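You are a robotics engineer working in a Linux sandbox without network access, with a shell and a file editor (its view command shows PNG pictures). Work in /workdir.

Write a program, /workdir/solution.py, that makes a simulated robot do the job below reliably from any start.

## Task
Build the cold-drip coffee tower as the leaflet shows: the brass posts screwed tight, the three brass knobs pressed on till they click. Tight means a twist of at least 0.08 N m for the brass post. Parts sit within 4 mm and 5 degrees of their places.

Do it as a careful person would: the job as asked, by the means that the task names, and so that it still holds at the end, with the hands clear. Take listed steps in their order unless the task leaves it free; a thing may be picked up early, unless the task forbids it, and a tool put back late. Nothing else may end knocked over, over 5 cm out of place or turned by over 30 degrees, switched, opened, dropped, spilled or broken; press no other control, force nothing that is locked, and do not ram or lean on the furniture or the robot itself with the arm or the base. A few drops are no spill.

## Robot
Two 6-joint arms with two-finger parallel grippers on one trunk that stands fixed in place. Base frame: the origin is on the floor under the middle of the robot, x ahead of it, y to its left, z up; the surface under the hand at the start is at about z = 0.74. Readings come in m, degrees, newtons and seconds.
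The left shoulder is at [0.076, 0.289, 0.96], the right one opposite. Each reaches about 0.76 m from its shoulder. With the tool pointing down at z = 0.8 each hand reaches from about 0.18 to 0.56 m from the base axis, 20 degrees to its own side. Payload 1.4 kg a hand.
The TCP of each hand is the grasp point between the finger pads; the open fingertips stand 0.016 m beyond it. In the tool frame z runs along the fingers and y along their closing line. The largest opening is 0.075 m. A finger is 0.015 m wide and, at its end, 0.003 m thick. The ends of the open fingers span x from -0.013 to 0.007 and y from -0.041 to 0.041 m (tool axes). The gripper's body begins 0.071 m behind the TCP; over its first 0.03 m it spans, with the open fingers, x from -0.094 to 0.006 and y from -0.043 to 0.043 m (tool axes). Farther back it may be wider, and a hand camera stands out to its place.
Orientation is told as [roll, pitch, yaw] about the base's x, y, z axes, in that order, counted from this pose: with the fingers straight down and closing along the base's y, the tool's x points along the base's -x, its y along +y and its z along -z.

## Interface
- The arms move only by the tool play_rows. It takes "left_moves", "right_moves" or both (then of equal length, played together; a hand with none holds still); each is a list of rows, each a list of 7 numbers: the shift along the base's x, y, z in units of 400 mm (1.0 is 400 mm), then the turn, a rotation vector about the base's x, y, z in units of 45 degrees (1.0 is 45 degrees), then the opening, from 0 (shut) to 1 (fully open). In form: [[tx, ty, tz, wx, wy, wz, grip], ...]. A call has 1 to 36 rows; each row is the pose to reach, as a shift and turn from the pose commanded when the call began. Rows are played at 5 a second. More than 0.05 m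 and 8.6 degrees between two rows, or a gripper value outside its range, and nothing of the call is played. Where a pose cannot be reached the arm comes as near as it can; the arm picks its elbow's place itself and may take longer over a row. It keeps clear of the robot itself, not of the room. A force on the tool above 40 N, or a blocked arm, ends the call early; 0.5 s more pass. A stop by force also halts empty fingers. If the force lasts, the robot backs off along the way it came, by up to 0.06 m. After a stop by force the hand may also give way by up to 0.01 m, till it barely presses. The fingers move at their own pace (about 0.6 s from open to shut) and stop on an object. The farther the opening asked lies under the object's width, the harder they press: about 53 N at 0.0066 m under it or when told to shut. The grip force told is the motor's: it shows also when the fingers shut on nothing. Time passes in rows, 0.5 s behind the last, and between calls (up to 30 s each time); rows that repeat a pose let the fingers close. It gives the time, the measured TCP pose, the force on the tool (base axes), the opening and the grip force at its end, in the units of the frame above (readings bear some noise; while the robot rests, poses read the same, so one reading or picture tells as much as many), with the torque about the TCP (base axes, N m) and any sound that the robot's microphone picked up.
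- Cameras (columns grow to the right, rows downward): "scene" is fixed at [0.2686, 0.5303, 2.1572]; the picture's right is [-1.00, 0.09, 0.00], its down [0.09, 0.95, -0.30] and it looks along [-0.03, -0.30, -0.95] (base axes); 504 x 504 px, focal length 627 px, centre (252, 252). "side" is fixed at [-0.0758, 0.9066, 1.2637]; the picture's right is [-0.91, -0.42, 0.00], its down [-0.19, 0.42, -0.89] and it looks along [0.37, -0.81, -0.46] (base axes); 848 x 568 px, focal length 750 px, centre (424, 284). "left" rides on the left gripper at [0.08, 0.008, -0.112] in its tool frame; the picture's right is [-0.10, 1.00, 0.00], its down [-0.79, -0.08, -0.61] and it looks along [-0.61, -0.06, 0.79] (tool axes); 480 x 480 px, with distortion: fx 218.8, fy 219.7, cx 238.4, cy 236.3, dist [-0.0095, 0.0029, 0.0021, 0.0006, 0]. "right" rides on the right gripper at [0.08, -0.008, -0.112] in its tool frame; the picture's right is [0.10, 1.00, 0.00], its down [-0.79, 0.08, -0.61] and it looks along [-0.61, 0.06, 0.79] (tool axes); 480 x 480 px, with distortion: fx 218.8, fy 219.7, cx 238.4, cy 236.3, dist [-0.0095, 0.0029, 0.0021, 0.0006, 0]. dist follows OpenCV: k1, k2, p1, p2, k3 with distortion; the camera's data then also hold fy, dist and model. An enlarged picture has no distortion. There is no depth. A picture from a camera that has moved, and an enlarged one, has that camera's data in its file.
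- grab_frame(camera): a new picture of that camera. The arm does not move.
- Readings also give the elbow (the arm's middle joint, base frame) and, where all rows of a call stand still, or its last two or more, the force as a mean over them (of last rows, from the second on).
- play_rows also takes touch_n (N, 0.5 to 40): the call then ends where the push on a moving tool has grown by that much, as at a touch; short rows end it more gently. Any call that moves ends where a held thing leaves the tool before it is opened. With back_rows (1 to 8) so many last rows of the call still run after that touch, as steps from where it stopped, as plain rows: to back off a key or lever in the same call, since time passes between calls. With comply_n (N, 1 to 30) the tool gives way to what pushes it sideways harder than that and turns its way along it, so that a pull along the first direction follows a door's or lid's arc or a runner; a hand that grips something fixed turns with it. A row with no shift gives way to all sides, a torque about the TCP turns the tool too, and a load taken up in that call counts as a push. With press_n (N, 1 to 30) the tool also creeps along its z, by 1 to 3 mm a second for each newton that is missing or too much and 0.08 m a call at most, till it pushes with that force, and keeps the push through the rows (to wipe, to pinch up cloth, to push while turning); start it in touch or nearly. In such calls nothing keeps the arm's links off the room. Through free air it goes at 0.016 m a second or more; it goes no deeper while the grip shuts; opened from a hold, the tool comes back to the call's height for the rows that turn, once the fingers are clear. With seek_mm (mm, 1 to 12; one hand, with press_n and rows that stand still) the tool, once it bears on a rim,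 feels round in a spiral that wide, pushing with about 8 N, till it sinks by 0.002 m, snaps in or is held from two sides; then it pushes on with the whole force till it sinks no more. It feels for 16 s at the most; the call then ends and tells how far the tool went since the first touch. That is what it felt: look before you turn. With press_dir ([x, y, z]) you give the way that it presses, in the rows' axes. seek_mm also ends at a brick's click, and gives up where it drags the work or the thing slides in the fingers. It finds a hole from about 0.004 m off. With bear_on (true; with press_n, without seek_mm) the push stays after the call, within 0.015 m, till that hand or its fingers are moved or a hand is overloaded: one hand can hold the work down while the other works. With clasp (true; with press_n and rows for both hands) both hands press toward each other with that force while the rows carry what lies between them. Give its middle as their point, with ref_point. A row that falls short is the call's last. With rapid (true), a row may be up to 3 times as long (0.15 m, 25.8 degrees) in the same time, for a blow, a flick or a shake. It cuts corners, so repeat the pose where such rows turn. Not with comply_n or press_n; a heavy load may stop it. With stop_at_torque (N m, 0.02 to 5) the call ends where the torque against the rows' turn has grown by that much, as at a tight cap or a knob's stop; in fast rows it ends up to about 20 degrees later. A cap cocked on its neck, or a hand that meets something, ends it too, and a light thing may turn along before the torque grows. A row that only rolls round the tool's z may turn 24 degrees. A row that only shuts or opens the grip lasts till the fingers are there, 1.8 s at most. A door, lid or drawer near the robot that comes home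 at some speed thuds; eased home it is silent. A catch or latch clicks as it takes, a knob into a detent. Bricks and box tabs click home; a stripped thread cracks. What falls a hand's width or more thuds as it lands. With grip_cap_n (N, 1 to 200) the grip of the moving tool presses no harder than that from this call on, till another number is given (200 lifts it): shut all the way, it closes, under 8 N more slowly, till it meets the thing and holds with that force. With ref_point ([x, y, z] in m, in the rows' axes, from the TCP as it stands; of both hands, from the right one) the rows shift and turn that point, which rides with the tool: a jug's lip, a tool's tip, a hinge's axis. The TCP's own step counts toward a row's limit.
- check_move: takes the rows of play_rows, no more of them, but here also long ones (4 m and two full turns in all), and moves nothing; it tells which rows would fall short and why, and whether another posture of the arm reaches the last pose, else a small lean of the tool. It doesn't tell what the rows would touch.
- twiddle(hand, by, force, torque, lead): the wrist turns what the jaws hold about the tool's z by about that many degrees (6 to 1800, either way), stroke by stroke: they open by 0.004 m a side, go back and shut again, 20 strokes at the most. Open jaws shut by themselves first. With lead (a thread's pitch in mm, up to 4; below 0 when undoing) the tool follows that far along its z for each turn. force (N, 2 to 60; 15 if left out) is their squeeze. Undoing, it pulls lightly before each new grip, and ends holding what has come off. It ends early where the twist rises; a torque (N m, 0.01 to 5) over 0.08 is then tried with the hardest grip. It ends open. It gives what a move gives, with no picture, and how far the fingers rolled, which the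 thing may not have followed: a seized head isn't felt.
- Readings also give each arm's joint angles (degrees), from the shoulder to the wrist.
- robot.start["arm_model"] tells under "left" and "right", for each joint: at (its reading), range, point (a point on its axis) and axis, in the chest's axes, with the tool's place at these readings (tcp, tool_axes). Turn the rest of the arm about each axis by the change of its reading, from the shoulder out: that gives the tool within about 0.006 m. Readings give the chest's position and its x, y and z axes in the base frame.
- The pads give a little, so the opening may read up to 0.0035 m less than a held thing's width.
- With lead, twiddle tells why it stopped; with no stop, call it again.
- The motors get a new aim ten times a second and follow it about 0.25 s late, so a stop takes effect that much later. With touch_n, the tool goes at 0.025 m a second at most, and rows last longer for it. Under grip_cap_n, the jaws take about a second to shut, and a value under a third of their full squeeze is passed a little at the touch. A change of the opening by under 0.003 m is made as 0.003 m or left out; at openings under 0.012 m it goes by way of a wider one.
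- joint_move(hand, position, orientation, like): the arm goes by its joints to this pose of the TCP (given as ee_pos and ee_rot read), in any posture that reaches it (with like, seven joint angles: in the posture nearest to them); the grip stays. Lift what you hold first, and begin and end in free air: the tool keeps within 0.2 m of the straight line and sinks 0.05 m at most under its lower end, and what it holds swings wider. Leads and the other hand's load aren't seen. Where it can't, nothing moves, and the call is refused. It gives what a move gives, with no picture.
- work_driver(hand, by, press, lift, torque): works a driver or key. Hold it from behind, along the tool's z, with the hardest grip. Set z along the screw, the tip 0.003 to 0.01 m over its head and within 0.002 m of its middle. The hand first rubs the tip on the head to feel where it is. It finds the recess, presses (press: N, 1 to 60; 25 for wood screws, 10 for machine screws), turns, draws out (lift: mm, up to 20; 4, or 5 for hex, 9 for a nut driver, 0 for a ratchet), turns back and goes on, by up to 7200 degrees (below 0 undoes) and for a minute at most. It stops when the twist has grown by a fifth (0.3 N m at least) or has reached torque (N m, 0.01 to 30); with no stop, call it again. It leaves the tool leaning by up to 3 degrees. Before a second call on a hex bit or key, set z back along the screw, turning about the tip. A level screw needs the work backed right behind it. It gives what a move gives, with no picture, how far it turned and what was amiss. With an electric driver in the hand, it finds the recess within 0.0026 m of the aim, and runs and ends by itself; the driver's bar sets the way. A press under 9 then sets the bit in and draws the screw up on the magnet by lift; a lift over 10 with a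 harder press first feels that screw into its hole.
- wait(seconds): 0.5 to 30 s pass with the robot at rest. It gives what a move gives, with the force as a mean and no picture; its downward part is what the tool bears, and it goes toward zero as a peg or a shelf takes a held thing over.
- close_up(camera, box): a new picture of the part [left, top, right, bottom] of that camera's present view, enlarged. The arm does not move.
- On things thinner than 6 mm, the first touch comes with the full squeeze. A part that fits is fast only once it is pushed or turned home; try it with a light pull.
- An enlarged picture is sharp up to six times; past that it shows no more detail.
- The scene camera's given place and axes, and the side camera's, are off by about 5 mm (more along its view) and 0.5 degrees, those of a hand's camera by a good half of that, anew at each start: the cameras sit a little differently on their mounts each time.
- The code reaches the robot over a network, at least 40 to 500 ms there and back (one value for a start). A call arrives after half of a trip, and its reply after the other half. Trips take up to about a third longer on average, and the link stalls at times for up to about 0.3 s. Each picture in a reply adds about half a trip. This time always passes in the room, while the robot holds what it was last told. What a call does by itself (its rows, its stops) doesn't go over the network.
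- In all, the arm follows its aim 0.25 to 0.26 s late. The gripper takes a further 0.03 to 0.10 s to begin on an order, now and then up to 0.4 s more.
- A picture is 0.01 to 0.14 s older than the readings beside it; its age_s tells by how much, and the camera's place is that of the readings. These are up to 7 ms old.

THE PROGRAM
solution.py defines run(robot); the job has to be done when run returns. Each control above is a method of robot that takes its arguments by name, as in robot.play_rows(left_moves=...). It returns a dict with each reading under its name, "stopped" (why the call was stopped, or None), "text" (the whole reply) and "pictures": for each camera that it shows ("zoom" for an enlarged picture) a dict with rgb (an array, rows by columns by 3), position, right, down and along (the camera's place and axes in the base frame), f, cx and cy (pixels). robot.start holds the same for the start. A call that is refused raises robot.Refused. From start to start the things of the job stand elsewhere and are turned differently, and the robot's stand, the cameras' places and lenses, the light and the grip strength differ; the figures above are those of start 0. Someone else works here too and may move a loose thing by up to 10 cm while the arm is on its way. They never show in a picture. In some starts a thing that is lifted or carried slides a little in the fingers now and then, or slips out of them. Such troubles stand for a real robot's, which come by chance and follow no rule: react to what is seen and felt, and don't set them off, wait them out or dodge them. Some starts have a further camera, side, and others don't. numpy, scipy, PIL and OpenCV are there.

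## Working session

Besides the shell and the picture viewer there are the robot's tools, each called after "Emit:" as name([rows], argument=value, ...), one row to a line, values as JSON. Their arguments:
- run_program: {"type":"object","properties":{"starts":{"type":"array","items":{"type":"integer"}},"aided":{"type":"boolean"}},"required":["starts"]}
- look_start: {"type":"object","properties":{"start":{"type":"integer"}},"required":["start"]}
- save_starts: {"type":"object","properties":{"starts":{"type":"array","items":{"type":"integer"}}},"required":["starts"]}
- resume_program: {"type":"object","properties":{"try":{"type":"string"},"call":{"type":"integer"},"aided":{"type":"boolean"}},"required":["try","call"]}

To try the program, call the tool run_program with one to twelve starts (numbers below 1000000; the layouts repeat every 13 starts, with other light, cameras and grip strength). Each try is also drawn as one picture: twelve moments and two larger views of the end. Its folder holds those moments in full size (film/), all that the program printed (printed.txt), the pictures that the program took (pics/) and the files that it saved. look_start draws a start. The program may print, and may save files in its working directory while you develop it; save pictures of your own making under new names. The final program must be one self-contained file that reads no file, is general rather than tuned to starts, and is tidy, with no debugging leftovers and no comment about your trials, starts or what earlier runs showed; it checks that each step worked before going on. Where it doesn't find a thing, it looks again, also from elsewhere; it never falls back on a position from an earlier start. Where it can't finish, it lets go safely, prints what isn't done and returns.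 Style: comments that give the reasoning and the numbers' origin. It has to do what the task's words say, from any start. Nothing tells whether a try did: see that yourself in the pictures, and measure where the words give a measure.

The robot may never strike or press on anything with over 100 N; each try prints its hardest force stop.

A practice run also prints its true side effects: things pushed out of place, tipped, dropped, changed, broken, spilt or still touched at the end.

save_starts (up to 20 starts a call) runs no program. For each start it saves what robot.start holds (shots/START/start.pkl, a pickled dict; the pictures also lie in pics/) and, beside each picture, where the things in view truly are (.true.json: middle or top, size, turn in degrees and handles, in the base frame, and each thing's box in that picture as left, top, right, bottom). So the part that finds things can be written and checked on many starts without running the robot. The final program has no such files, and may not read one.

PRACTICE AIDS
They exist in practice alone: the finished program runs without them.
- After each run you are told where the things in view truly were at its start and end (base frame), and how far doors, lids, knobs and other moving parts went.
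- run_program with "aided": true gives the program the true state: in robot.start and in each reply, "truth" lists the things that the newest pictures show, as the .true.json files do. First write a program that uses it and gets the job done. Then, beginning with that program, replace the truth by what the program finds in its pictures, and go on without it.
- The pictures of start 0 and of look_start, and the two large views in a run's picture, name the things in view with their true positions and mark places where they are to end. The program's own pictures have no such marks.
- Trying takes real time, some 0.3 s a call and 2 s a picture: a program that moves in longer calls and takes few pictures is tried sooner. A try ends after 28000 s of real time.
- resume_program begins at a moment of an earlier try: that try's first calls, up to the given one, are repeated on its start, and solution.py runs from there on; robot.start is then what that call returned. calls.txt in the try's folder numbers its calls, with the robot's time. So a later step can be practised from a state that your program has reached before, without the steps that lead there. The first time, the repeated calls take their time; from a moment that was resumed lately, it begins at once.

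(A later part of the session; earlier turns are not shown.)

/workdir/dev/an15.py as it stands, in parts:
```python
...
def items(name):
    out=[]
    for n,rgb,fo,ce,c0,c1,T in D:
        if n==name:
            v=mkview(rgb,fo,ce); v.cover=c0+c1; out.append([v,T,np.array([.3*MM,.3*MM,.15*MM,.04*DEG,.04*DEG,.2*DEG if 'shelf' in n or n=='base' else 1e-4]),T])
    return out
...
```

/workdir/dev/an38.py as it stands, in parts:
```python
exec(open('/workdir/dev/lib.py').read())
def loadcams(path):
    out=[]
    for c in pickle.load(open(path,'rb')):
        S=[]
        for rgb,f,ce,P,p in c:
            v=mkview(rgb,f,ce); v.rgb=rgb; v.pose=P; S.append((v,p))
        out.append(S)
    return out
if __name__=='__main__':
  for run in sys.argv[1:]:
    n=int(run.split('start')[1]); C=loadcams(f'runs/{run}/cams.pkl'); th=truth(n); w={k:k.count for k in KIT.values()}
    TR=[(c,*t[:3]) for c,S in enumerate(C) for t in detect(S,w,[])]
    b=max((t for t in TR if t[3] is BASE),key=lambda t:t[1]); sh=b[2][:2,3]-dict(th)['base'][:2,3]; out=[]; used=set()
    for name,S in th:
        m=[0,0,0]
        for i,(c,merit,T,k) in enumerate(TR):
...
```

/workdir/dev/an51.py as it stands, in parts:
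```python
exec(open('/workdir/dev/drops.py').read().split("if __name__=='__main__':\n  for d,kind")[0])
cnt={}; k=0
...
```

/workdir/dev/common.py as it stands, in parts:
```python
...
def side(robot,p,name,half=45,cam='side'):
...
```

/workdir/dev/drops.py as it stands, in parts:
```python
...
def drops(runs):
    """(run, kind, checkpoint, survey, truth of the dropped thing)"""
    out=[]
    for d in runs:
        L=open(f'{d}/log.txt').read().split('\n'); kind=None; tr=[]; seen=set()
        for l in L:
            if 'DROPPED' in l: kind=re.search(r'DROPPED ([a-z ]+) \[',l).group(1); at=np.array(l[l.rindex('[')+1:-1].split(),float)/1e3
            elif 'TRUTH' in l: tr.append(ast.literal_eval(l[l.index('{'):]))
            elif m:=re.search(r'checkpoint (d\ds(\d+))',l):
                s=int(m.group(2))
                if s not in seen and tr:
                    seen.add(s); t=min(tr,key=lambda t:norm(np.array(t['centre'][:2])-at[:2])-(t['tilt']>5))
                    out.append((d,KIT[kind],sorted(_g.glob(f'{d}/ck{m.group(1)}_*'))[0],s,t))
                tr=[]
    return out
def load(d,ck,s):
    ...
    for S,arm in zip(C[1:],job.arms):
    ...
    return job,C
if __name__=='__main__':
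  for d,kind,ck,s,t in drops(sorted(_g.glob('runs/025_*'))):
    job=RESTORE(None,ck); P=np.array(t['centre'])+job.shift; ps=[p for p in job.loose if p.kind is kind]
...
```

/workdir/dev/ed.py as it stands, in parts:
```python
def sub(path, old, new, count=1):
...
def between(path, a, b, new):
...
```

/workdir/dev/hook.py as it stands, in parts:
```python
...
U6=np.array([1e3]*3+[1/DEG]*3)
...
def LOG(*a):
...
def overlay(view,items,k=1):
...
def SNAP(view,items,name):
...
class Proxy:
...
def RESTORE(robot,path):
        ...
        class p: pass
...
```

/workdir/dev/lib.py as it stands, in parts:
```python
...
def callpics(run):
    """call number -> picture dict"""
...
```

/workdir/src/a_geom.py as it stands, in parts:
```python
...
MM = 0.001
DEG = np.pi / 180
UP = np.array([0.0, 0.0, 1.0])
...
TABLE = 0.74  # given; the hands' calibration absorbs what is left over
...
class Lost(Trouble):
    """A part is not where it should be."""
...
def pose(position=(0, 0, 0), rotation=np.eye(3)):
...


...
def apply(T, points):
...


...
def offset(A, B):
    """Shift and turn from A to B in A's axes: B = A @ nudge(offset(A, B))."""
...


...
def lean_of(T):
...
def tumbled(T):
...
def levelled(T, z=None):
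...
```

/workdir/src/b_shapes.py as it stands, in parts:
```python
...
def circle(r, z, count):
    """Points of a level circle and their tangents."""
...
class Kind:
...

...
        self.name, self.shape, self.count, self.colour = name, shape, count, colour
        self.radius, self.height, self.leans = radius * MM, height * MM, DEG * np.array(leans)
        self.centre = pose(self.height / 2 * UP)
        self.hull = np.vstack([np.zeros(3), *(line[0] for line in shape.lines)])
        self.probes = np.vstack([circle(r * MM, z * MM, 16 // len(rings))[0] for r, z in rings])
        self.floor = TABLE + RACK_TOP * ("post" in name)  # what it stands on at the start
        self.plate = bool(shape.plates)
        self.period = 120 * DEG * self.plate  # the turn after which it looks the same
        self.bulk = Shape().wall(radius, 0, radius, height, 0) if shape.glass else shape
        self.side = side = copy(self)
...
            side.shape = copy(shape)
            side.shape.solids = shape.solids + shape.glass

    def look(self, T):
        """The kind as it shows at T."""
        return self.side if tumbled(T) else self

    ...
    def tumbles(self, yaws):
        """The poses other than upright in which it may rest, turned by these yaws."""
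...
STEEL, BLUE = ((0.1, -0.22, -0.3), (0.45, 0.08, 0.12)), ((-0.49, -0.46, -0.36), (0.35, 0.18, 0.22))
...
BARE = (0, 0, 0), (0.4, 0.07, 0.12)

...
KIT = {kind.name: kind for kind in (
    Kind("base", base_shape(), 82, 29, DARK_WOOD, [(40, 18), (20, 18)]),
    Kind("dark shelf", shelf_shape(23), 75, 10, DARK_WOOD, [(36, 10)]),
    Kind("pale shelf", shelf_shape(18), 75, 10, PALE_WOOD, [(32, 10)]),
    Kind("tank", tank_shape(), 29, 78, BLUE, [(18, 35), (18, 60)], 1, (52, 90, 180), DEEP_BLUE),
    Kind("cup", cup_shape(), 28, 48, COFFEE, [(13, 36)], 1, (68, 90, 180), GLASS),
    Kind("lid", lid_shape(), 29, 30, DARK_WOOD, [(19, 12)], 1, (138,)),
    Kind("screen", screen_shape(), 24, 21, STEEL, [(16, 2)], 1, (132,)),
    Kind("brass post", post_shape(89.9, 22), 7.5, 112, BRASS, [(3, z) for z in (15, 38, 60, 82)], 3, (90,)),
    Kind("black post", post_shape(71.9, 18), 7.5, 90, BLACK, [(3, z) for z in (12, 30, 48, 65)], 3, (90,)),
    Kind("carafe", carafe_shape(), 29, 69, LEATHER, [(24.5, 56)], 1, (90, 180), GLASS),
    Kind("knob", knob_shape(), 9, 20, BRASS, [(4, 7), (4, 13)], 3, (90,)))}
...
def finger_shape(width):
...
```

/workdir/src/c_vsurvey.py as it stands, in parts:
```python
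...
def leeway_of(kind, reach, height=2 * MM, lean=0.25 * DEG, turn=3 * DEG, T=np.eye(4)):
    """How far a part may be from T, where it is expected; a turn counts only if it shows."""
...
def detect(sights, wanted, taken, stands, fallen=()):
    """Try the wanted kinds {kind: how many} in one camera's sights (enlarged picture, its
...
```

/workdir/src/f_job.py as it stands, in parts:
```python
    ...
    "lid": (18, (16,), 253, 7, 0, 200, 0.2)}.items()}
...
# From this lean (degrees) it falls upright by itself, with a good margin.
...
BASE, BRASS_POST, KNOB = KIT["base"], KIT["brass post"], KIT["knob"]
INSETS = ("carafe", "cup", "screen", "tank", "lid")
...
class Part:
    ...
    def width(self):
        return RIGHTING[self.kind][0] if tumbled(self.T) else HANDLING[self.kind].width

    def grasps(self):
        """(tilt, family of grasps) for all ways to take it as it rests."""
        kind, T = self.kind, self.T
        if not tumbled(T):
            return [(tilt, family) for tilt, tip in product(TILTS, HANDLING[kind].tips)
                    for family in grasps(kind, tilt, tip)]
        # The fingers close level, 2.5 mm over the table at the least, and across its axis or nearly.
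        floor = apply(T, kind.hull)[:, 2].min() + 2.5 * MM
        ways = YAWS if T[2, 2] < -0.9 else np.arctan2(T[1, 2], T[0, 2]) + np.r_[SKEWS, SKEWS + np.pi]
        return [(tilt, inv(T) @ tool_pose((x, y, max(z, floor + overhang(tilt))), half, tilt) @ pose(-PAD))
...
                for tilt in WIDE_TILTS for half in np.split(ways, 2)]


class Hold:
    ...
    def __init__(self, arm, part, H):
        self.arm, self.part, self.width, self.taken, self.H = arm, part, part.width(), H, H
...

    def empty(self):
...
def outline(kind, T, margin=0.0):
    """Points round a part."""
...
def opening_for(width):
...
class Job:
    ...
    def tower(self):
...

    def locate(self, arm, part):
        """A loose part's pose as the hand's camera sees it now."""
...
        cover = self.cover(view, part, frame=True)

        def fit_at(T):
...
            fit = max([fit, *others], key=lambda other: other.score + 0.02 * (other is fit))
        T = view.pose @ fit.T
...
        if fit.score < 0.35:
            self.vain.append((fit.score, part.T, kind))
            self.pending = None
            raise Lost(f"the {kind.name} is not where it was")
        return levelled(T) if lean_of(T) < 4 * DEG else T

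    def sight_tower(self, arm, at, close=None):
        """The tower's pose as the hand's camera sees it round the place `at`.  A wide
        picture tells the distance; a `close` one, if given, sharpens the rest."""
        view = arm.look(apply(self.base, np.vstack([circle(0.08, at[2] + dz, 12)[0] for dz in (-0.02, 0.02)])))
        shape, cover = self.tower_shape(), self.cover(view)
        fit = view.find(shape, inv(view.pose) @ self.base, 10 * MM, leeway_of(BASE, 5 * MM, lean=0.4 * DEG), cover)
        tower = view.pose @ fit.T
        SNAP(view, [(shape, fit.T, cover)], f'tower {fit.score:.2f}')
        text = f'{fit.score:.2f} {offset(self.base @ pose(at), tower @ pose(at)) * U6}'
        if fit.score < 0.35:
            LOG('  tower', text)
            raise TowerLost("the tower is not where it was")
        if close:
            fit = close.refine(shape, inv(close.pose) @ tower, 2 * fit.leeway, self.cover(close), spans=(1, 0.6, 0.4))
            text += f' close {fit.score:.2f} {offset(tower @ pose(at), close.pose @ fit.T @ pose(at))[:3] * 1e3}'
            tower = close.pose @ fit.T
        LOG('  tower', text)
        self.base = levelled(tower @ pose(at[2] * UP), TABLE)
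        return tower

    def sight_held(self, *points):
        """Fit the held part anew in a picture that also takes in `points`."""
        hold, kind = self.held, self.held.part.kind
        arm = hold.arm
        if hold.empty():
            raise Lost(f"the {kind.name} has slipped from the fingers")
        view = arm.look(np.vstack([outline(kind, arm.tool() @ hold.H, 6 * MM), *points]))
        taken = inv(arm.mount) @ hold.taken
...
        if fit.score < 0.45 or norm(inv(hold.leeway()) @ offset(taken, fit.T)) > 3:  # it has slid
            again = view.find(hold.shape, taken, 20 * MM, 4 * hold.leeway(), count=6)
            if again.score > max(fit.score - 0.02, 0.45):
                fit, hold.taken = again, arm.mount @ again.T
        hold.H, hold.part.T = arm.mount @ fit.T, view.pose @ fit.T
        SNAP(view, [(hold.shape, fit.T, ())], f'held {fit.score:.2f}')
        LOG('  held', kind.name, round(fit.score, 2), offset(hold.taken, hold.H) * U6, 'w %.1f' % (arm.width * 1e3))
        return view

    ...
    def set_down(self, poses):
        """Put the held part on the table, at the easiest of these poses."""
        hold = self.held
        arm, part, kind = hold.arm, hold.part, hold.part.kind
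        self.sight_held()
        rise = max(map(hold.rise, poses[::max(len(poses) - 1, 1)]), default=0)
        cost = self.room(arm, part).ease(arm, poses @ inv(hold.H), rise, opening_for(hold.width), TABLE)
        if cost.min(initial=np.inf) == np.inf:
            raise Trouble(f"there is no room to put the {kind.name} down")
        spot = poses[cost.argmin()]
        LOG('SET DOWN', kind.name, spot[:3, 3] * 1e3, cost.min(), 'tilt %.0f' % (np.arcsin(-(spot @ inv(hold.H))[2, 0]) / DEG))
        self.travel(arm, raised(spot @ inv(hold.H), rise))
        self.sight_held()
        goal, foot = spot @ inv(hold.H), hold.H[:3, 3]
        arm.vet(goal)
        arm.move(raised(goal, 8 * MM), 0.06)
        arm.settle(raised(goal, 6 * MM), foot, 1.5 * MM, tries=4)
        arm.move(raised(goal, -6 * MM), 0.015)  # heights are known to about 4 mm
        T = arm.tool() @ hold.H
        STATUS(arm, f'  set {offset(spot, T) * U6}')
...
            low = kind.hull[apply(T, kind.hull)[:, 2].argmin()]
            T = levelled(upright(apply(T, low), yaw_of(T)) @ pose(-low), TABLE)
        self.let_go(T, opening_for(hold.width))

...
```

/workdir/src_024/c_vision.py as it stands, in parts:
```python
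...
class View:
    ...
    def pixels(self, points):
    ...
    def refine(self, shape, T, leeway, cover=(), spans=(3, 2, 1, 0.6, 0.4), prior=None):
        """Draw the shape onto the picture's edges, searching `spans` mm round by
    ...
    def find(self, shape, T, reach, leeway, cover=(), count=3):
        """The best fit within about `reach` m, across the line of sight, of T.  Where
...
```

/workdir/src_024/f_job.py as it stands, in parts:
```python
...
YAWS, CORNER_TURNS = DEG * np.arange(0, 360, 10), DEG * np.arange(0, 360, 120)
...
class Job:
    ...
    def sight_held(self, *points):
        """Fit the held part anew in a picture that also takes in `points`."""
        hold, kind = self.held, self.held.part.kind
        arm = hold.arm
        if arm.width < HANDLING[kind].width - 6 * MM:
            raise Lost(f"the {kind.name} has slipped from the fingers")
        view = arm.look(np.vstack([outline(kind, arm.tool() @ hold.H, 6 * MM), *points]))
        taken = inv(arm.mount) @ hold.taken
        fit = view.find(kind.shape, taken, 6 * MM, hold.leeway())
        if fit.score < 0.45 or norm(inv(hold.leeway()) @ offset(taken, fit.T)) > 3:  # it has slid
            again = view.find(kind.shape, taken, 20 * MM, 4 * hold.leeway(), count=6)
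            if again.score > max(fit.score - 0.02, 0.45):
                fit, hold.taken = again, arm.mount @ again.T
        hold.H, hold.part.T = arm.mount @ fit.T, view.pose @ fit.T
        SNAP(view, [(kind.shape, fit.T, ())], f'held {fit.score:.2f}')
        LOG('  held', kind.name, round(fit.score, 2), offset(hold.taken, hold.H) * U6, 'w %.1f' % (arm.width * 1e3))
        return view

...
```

```bash
cd /workdir && cat > /tmp/e.py <<'EOF'
exec(open('dev/ed.py').read())
F='src/b_shapes.py'
sub(F,'''    """A kind of part: its shape, the cylinder round it, the colour that level rings
    (r, z) on it show, and the leans at which its axis may rest when it has tumbled."""

    def __init__(self, name, shape, radius, height, colour, rings, count=1, leans=()):
''','''    """A kind of part: its shape, the cylinder round it, the colour that level rings (r, z) on it
    show, the leans at which it may rest when it has tumbled, and the colour it then has, if another."""

    def __init__(self, name, shape, radius, height, colour, rings, count=1, leans=(), flank=None):
''')
between(F,'''        # From the side one cannot see''','''    def look(self, T):''','''        self.side = side = copy(self)
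        if flank:  # one cannot see through a vessel from the side
            side.colour, side.probes = flank, circle(self.radius / 2, self.height / 2, 16)[0]
            side.shape = copy(shape)
            side.shape.solids = shape.solids + shape.glass

''')
sub(F,'''BARE, GLASS = ((0, 0, 0), (0.4, 0.07, 0.12)), ((-0.1, -0.21, -0.24), (0.45, 0.08, 0.09))''','''GLASS, DEEP_BLUE = ((-0.1, -0.21, -0.24), (0.45, 0.08, 0.09)), ((-0.45, -0.6, -0.47), (0.35, 0.2, 0.18))
BARE = (0, 0, 0), (0.4, 0.07, 0.12)''')
sub(F,'leans=(52, 90, 180))','1, (52, 90, 180), DEEP_BLUE)')
sub(F,'leans=(68, 90, 180))','1, (68, 90, 180), GLASS)')
sub(F,'leans=(90, 180))','1, (90, 180), GLASS)')
sub(F,'leans=(138,))','1, (138,))')
sub(F,'leans=(132,))','1, (132,))')
F='src/f_job.py'
between(F,'# A part that has tumbled is taken','BASE, BRASS_POST, KNOB =','''# A part that has tumbled is this wide (mm) at these heights on its axis, where it may be taken.
# From this lean (degrees) it falls upright by itself, with a good margin.
RIGHTING = {KIT[name]: (width * MM, MM * np.array(heights), lean * DEG) for name, (width, heights, lean) in {
    "brass post": (15, (20, 45, 70), 0), "black post": (15, (18, 38, 58), 0), "knob": (18, (12.5,), 15),
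    "carafe": (58, (32,), 12), "cup": (56, (33,), 12), "tank": (58, (48,), 6),
    "screen": (47, (1,), 50), "lid": (58, (9,), 48)}.items()}
''')
sub(F,'return RIGHTING[self.kind][1] if tumbled','return RIGHTING[self.kind][0] if tumbled')
sub(F,'''        x, y, z = apply(T, RIGHTING[kind][0] * UP)
        floor''','''        floor''')
sub(F,'''                for tilt in WIDE_TILTS for half in np.split(ways, 2)]''','''                for x, y, z in apply(T, np.outer(RIGHTING[kind][1], UP))
                for tilt in WIDE_TILTS for half in np.split(ways, 2)]''')
sub(F,'''        self.lean = lean_of(part.T) * tumbled(part.T)
''','''        self.lean, self.shape = lean_of(part.T) * tumbled(part.T), part.kind.look(part.T).shape
''')
between(F,'    def locate(self, arm, part):','    def sight_tower(','''    def locate(self, arm, part):
        """A loose part's pose as the hand's camera sees it now."""
        kind, doubted = part.kind, part.kind in self.fallen and part is not self.pending
        reach = 0.03 if doubted else 0.015
        view = arm.look(outline(kind, part.T, reach))
        cover = self.cover(view, part, frame=True)

        def fit_at(T):
            if tumbled(T):  # it may lean on something
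                leeway = leeway_of(kind, reach, 4 * MM, 3 * DEG, 7 * DEG, T)
            else:  # a post may stand on the rack or on the table
                leeway = leeway_of(kind, reach, 3 * MM + (kind.floor - TABLE) / 3, 0.25 * DEG + lean_of(T) / 4, T=T)
            return view.find(kind.look(T).shape, inv(view.pose) @ T, reach, leeway, cover, count=4)
        fit, others = fit_at(part.T), []
        if doubted and (tumbled(part.T) or fit.score < 0.5):
            spot = pose((*(part.T @ kind.centre)[:2, 3], TABLE))
            others = [fit_at(spot @ T) for T in [np.eye(4), *kind.tumbles(YAWS)]]
            fit = max([fit, *others], key=lambda other: other.score + 0.02 * (other is fit))
        T = view.pose @ fit.T
        SNAP(view, [(kind.look(T).shape, fit.T, cover)], f'locate {kind.name} {fit.score:.2f}')
        LOG('locate', kind.name, round(fit.score, 2), offset(part.T, T) * U6, np.sort([f.score for f in others])[::-1][:6])
        if fit.score < 0.35:
            self.vain.append((fit.score, part.T, kind))
            self.pending = None
            raise Lost(f"the {kind.name} is not where it was")
        return levelled(T) if lean_of(T) < 4 * DEG else T

''')
sub(F,'fit = view.find(kind.shape, taken, 6 * MM, hold.leeway())','fit = view.find(hold.shape, taken, 6 * MM, hold.leeway())')
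sub(F,'again = view.find(kind.shape, taken,','again = view.find(hold.shape, taken,')
sub(F,"SNAP(view, [(kind.shape, fit.T, ())], f'held","SNAP(view, [(hold.shape, fit.T, ())], f'held")
sub(F,'''        if lean_of(T) < 60 * DEG:  # it falls upright about its lowest point
''','''        if not hold.lean or lean_of(T) < RIGHTING[kind][2] + 12 * DEG:  # it falls upright about its lowest point
''')
EOF
python3 /tmp/e.py; ./mk.sh dev/m_drop.py; cat > dev/an52.py <<'EOF'
exec(open('/workdir/dev/drops.py').read().split("if __name__=='__main__':\n  for d,kind")[0])
# replay locate pictures of fallen kinds
ims=[]; k=0
for d in sorted(_g.glob('runs/025_*')):
    pics=callpics(d[5:]); L=open(d+'/log.txt').read().split('\n')
    for i,l in enumerate(L):
        if ' locate ' in l and 'PICK' in L[i-2]+L[i-1] and (re.search(r'\] lean (9|1|5|6)',L[i-2]+L[i-1]) or float(re.search(r' (0\.\d+) ',l).group(1))<.35):
            n=int(l[1:].split()[0]); P,Ts,name=pickle.load(open(f'{d}/dbg/{n:04d}.pkl','rb')); kind=KIT[' '.join(name.split()[1:-1])]
            k+=1
            if k%2!=int(sys.argv[1]): continue
            ck=max((f for f in _g.glob(d+'/ckd*') if int(f.split('_')[-1][:-4])<n),key=lambda f:int(f.split('_')[-1][:-4])); job=RESTORE(None,ck)
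            pk=[x for x in L[i-3:i] if 'PICK' in x][-1]; arm=job.arms['right' in pk]; v=pics(n); v.pose=P; v.cover=[(finger_shape(opening_for(RIGHTING[kind][0])),inv(arm.mount))]
            pos=np.array(pk[pk.rindex('[')+1:pk.rindex(']')].split(),float)/1e3; part=min([p for p in job.loose if p.kind is kind],key=lambda p:norm(p.T[:3,3]-pos))
            if norm(part.T[:3,3]-pos)>.002: part.T=P@Ts[0][0]
            arm.look=lambda pts:v; job.fallen={kind}; got=[]; SNAP=lambda view,items,name:got.append((items,name)); t0=time.time()
            try: T=job.locate(arm,part)
            except Lost: T=np.eye(4)
            im=cv2.resize(overlay(v,got[0][0]),(260,260)); cv2.putText(im,f'{d[-2:]} {n} {name[-4:]}>{got[0][1][-4:]} l{lean_of(T)/DEG:.0f} {time.time()-t0:.0f}s',(3,14),0,.45,(0,0,255),1); ims.append(im)
ims+=[ims[0]*0]*(-len(ims)%6)
cv2.imwrite(f'/tmp/l{sys.argv[1]}.png',np.vstack([np.hstack(ims[i:i+6]) for i in range(0,len(ims),6)]))
EOF
(timeout 570 python3 dev/an52.py 0 > /tmp/p1.txt 2>&1 &); timeout 570 python3 dev/an52.py 1; sleep 20; cat /tmp/p1.txt; python3 -c "
import cv2,numpy as np
cv2.imwrite('pics/a.png',np.vstack([cv2.imread(f'/tmp/l{k}.png') for k in (0,1)]))"
```

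```text
attr? fit any 1082
```

View /workdir/pics/a.png

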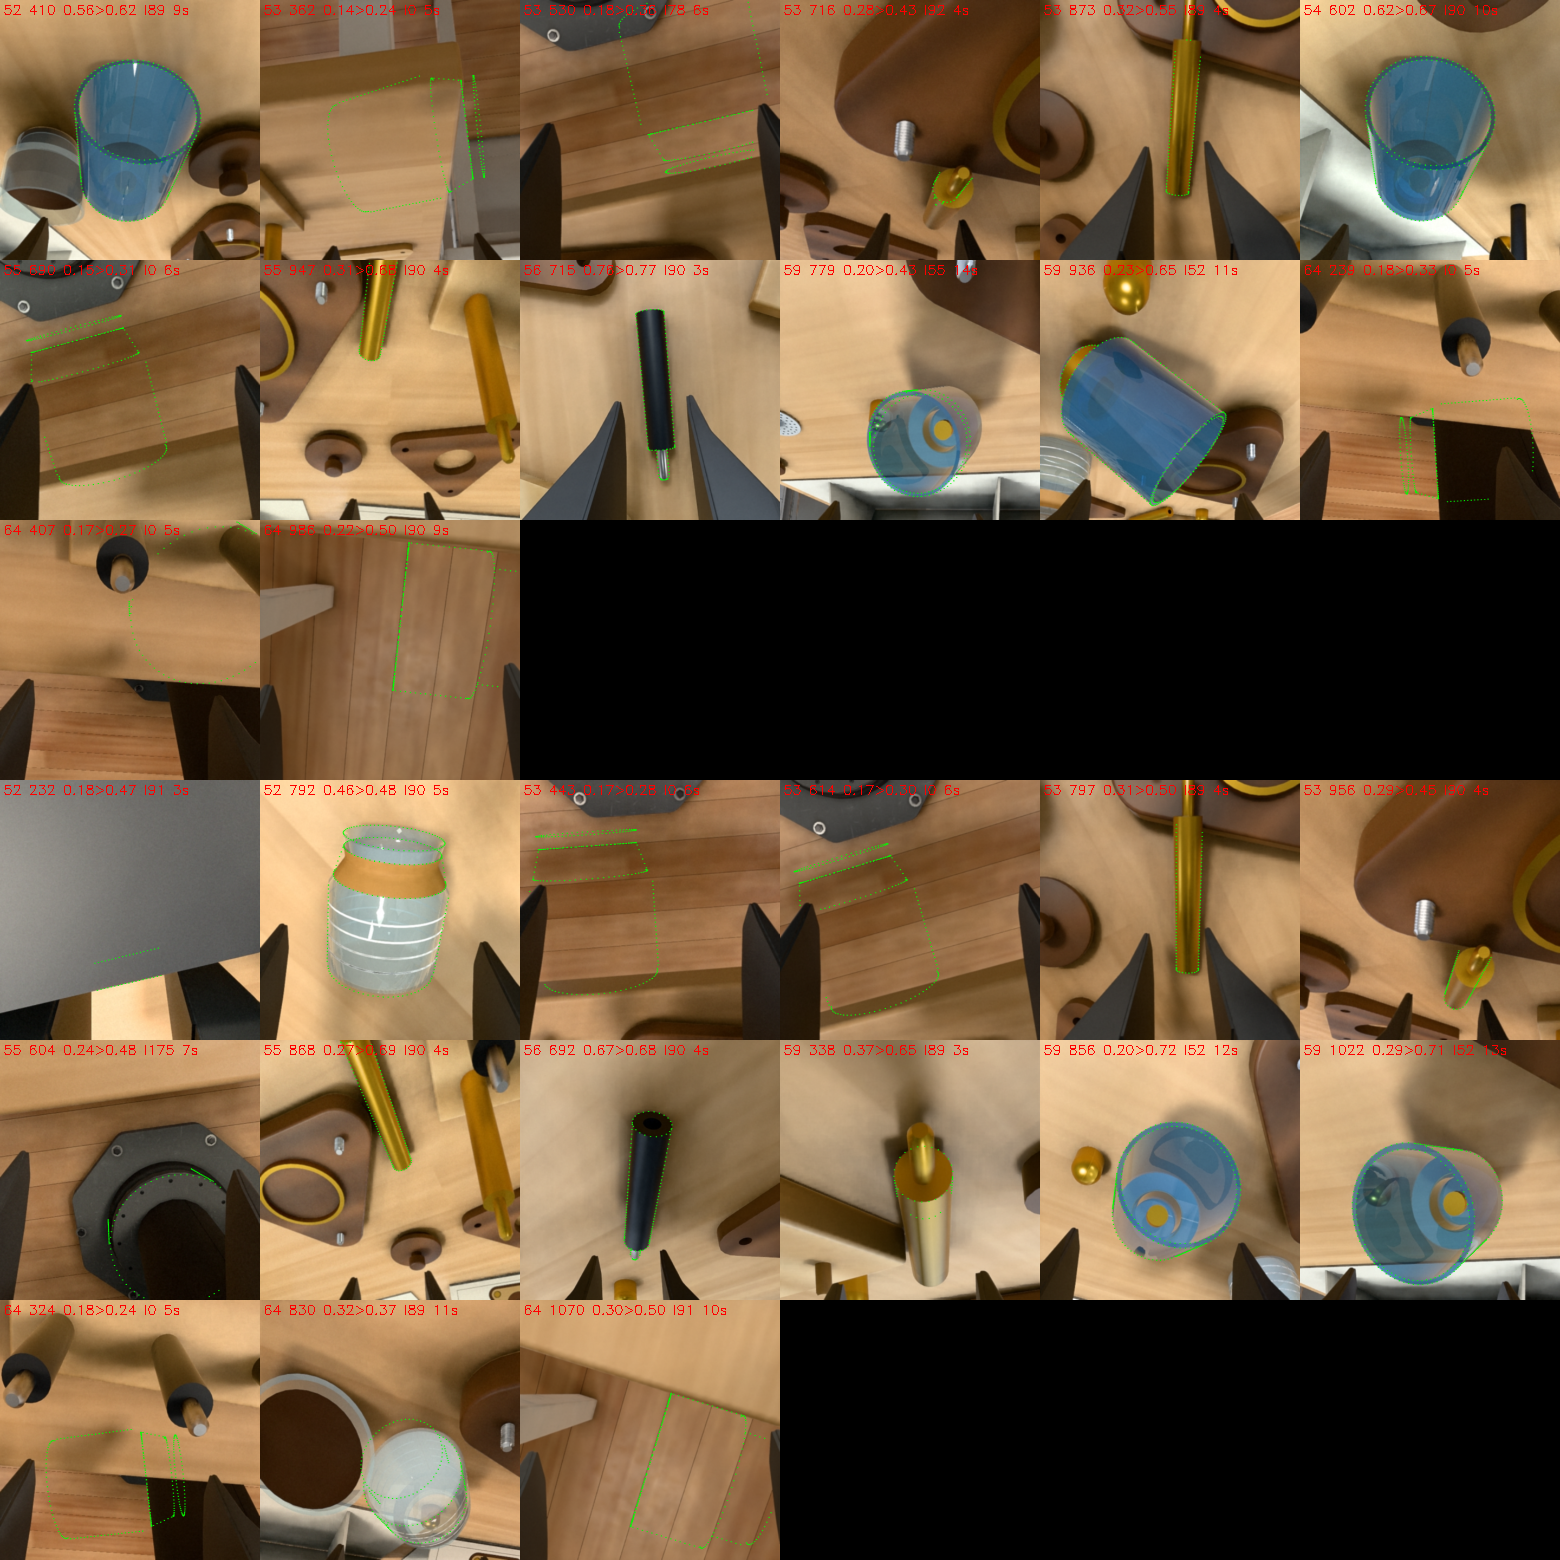

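```bash
cd /workdir && cat > dev/an53.py <<'EOF'
exec(open('/workdir/dev/drops.py').read().split("if __name__=='__main__':\n  for d,kind")[0])
cnt={}; ims=[]
for d,kind,ck,s,t in drops(sorted(_g.glob('runs/025_*'))):
    if t['tilt']<5 or 'post' not in kind.name or d[-2:]=='52': continue
    cnt[d,kind]=cnt.get((d,kind),0)+1
    if cnt[d,kind]>1: continue
    job,C=load(d,ck,s); P=np.array(t['centre'])+job.shift
    for c,S in enumerate(C):
        S2=[(v,p[(abs(p[:,:2]-P[:2]).max(1)<.1)]) for v,p in S]
        tr=detect(S2,{kind:1},job.tower(),job.stands,{kind}) if any(len(p) for v,p in S2) else []
        tr=sorted([x for x in tr if norm((x[1]@kind.centre)[:2,3]-P[:2])<.04 and tumbled(x[1])],key=lambda x:-x[0])
        if not tr: continue
        two=[tr[0]]+[x for x in tr if x[1][:3,2]@tr[0][1][:3,2]<0][:1]
        for m,T,k,v in two:
            Tc=inv(v.pose)@T; im=overlay(v,[(kind.shape,Tc,())]); Q=apply(inv(v.pose),P); u=v.pixels(Q); h=int(.08*v.focal[0]/Q[2]); im=cv2.resize(cv2.getRectSubPix(im,(2*h,2*h),tuple(map(float,u))),(260,260))
            cv2.putText(im,f'{d[-2:]} c{c} m{m:.2f} f{v.refine(kind.shape,Tc,leeway_of(kind,.002,T=T)).score:.2f}',(3,14),0,.45,(0,0,255),1); ims.append(im)
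        if len(two)==1: ims.append(im*0)
ims+=[ims[0]*0]*(-len(ims)%6)
cv2.imwrite('pics/a.png',np.vstack([np.hstack(ims[i:i+6]) for i in range(0,len(ims),6)]))
EOF
python3 dev/an53.py
```

```text
(no output)
```

View /workdir/pics/a.png

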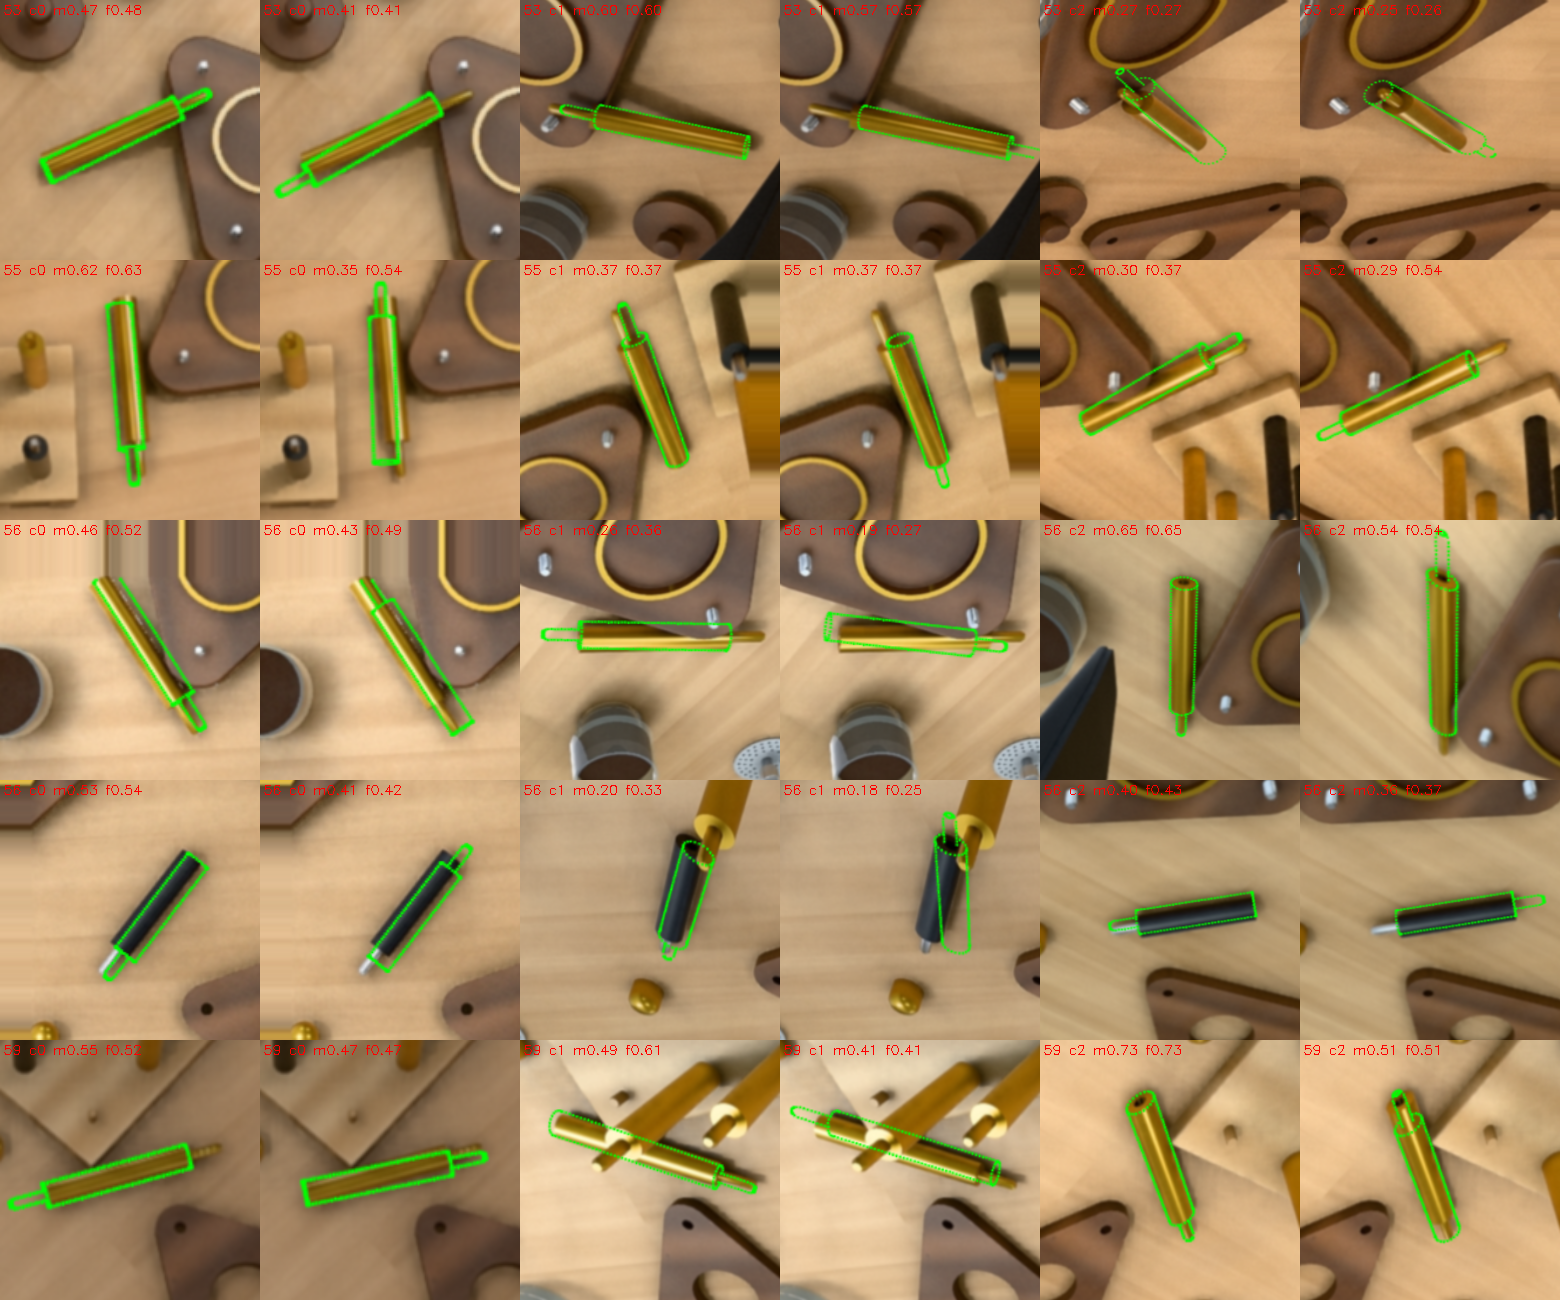

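```bash
cd /workdir; ls; wc -l src/*
```

```text
dev
mk.sh
pics
rect_side.py
runs
shots
solution.py
src
src_016
src_017
src_024
src_old
start0
   120 src/a_geom.py
   234 src/b_shapes.py
   189 src/c_vision.py
   151 src/c_vsurvey.py
   275 src/d_arm.py
   146 src/e_room.py
   904 src/f_job.py
  2019 total
```

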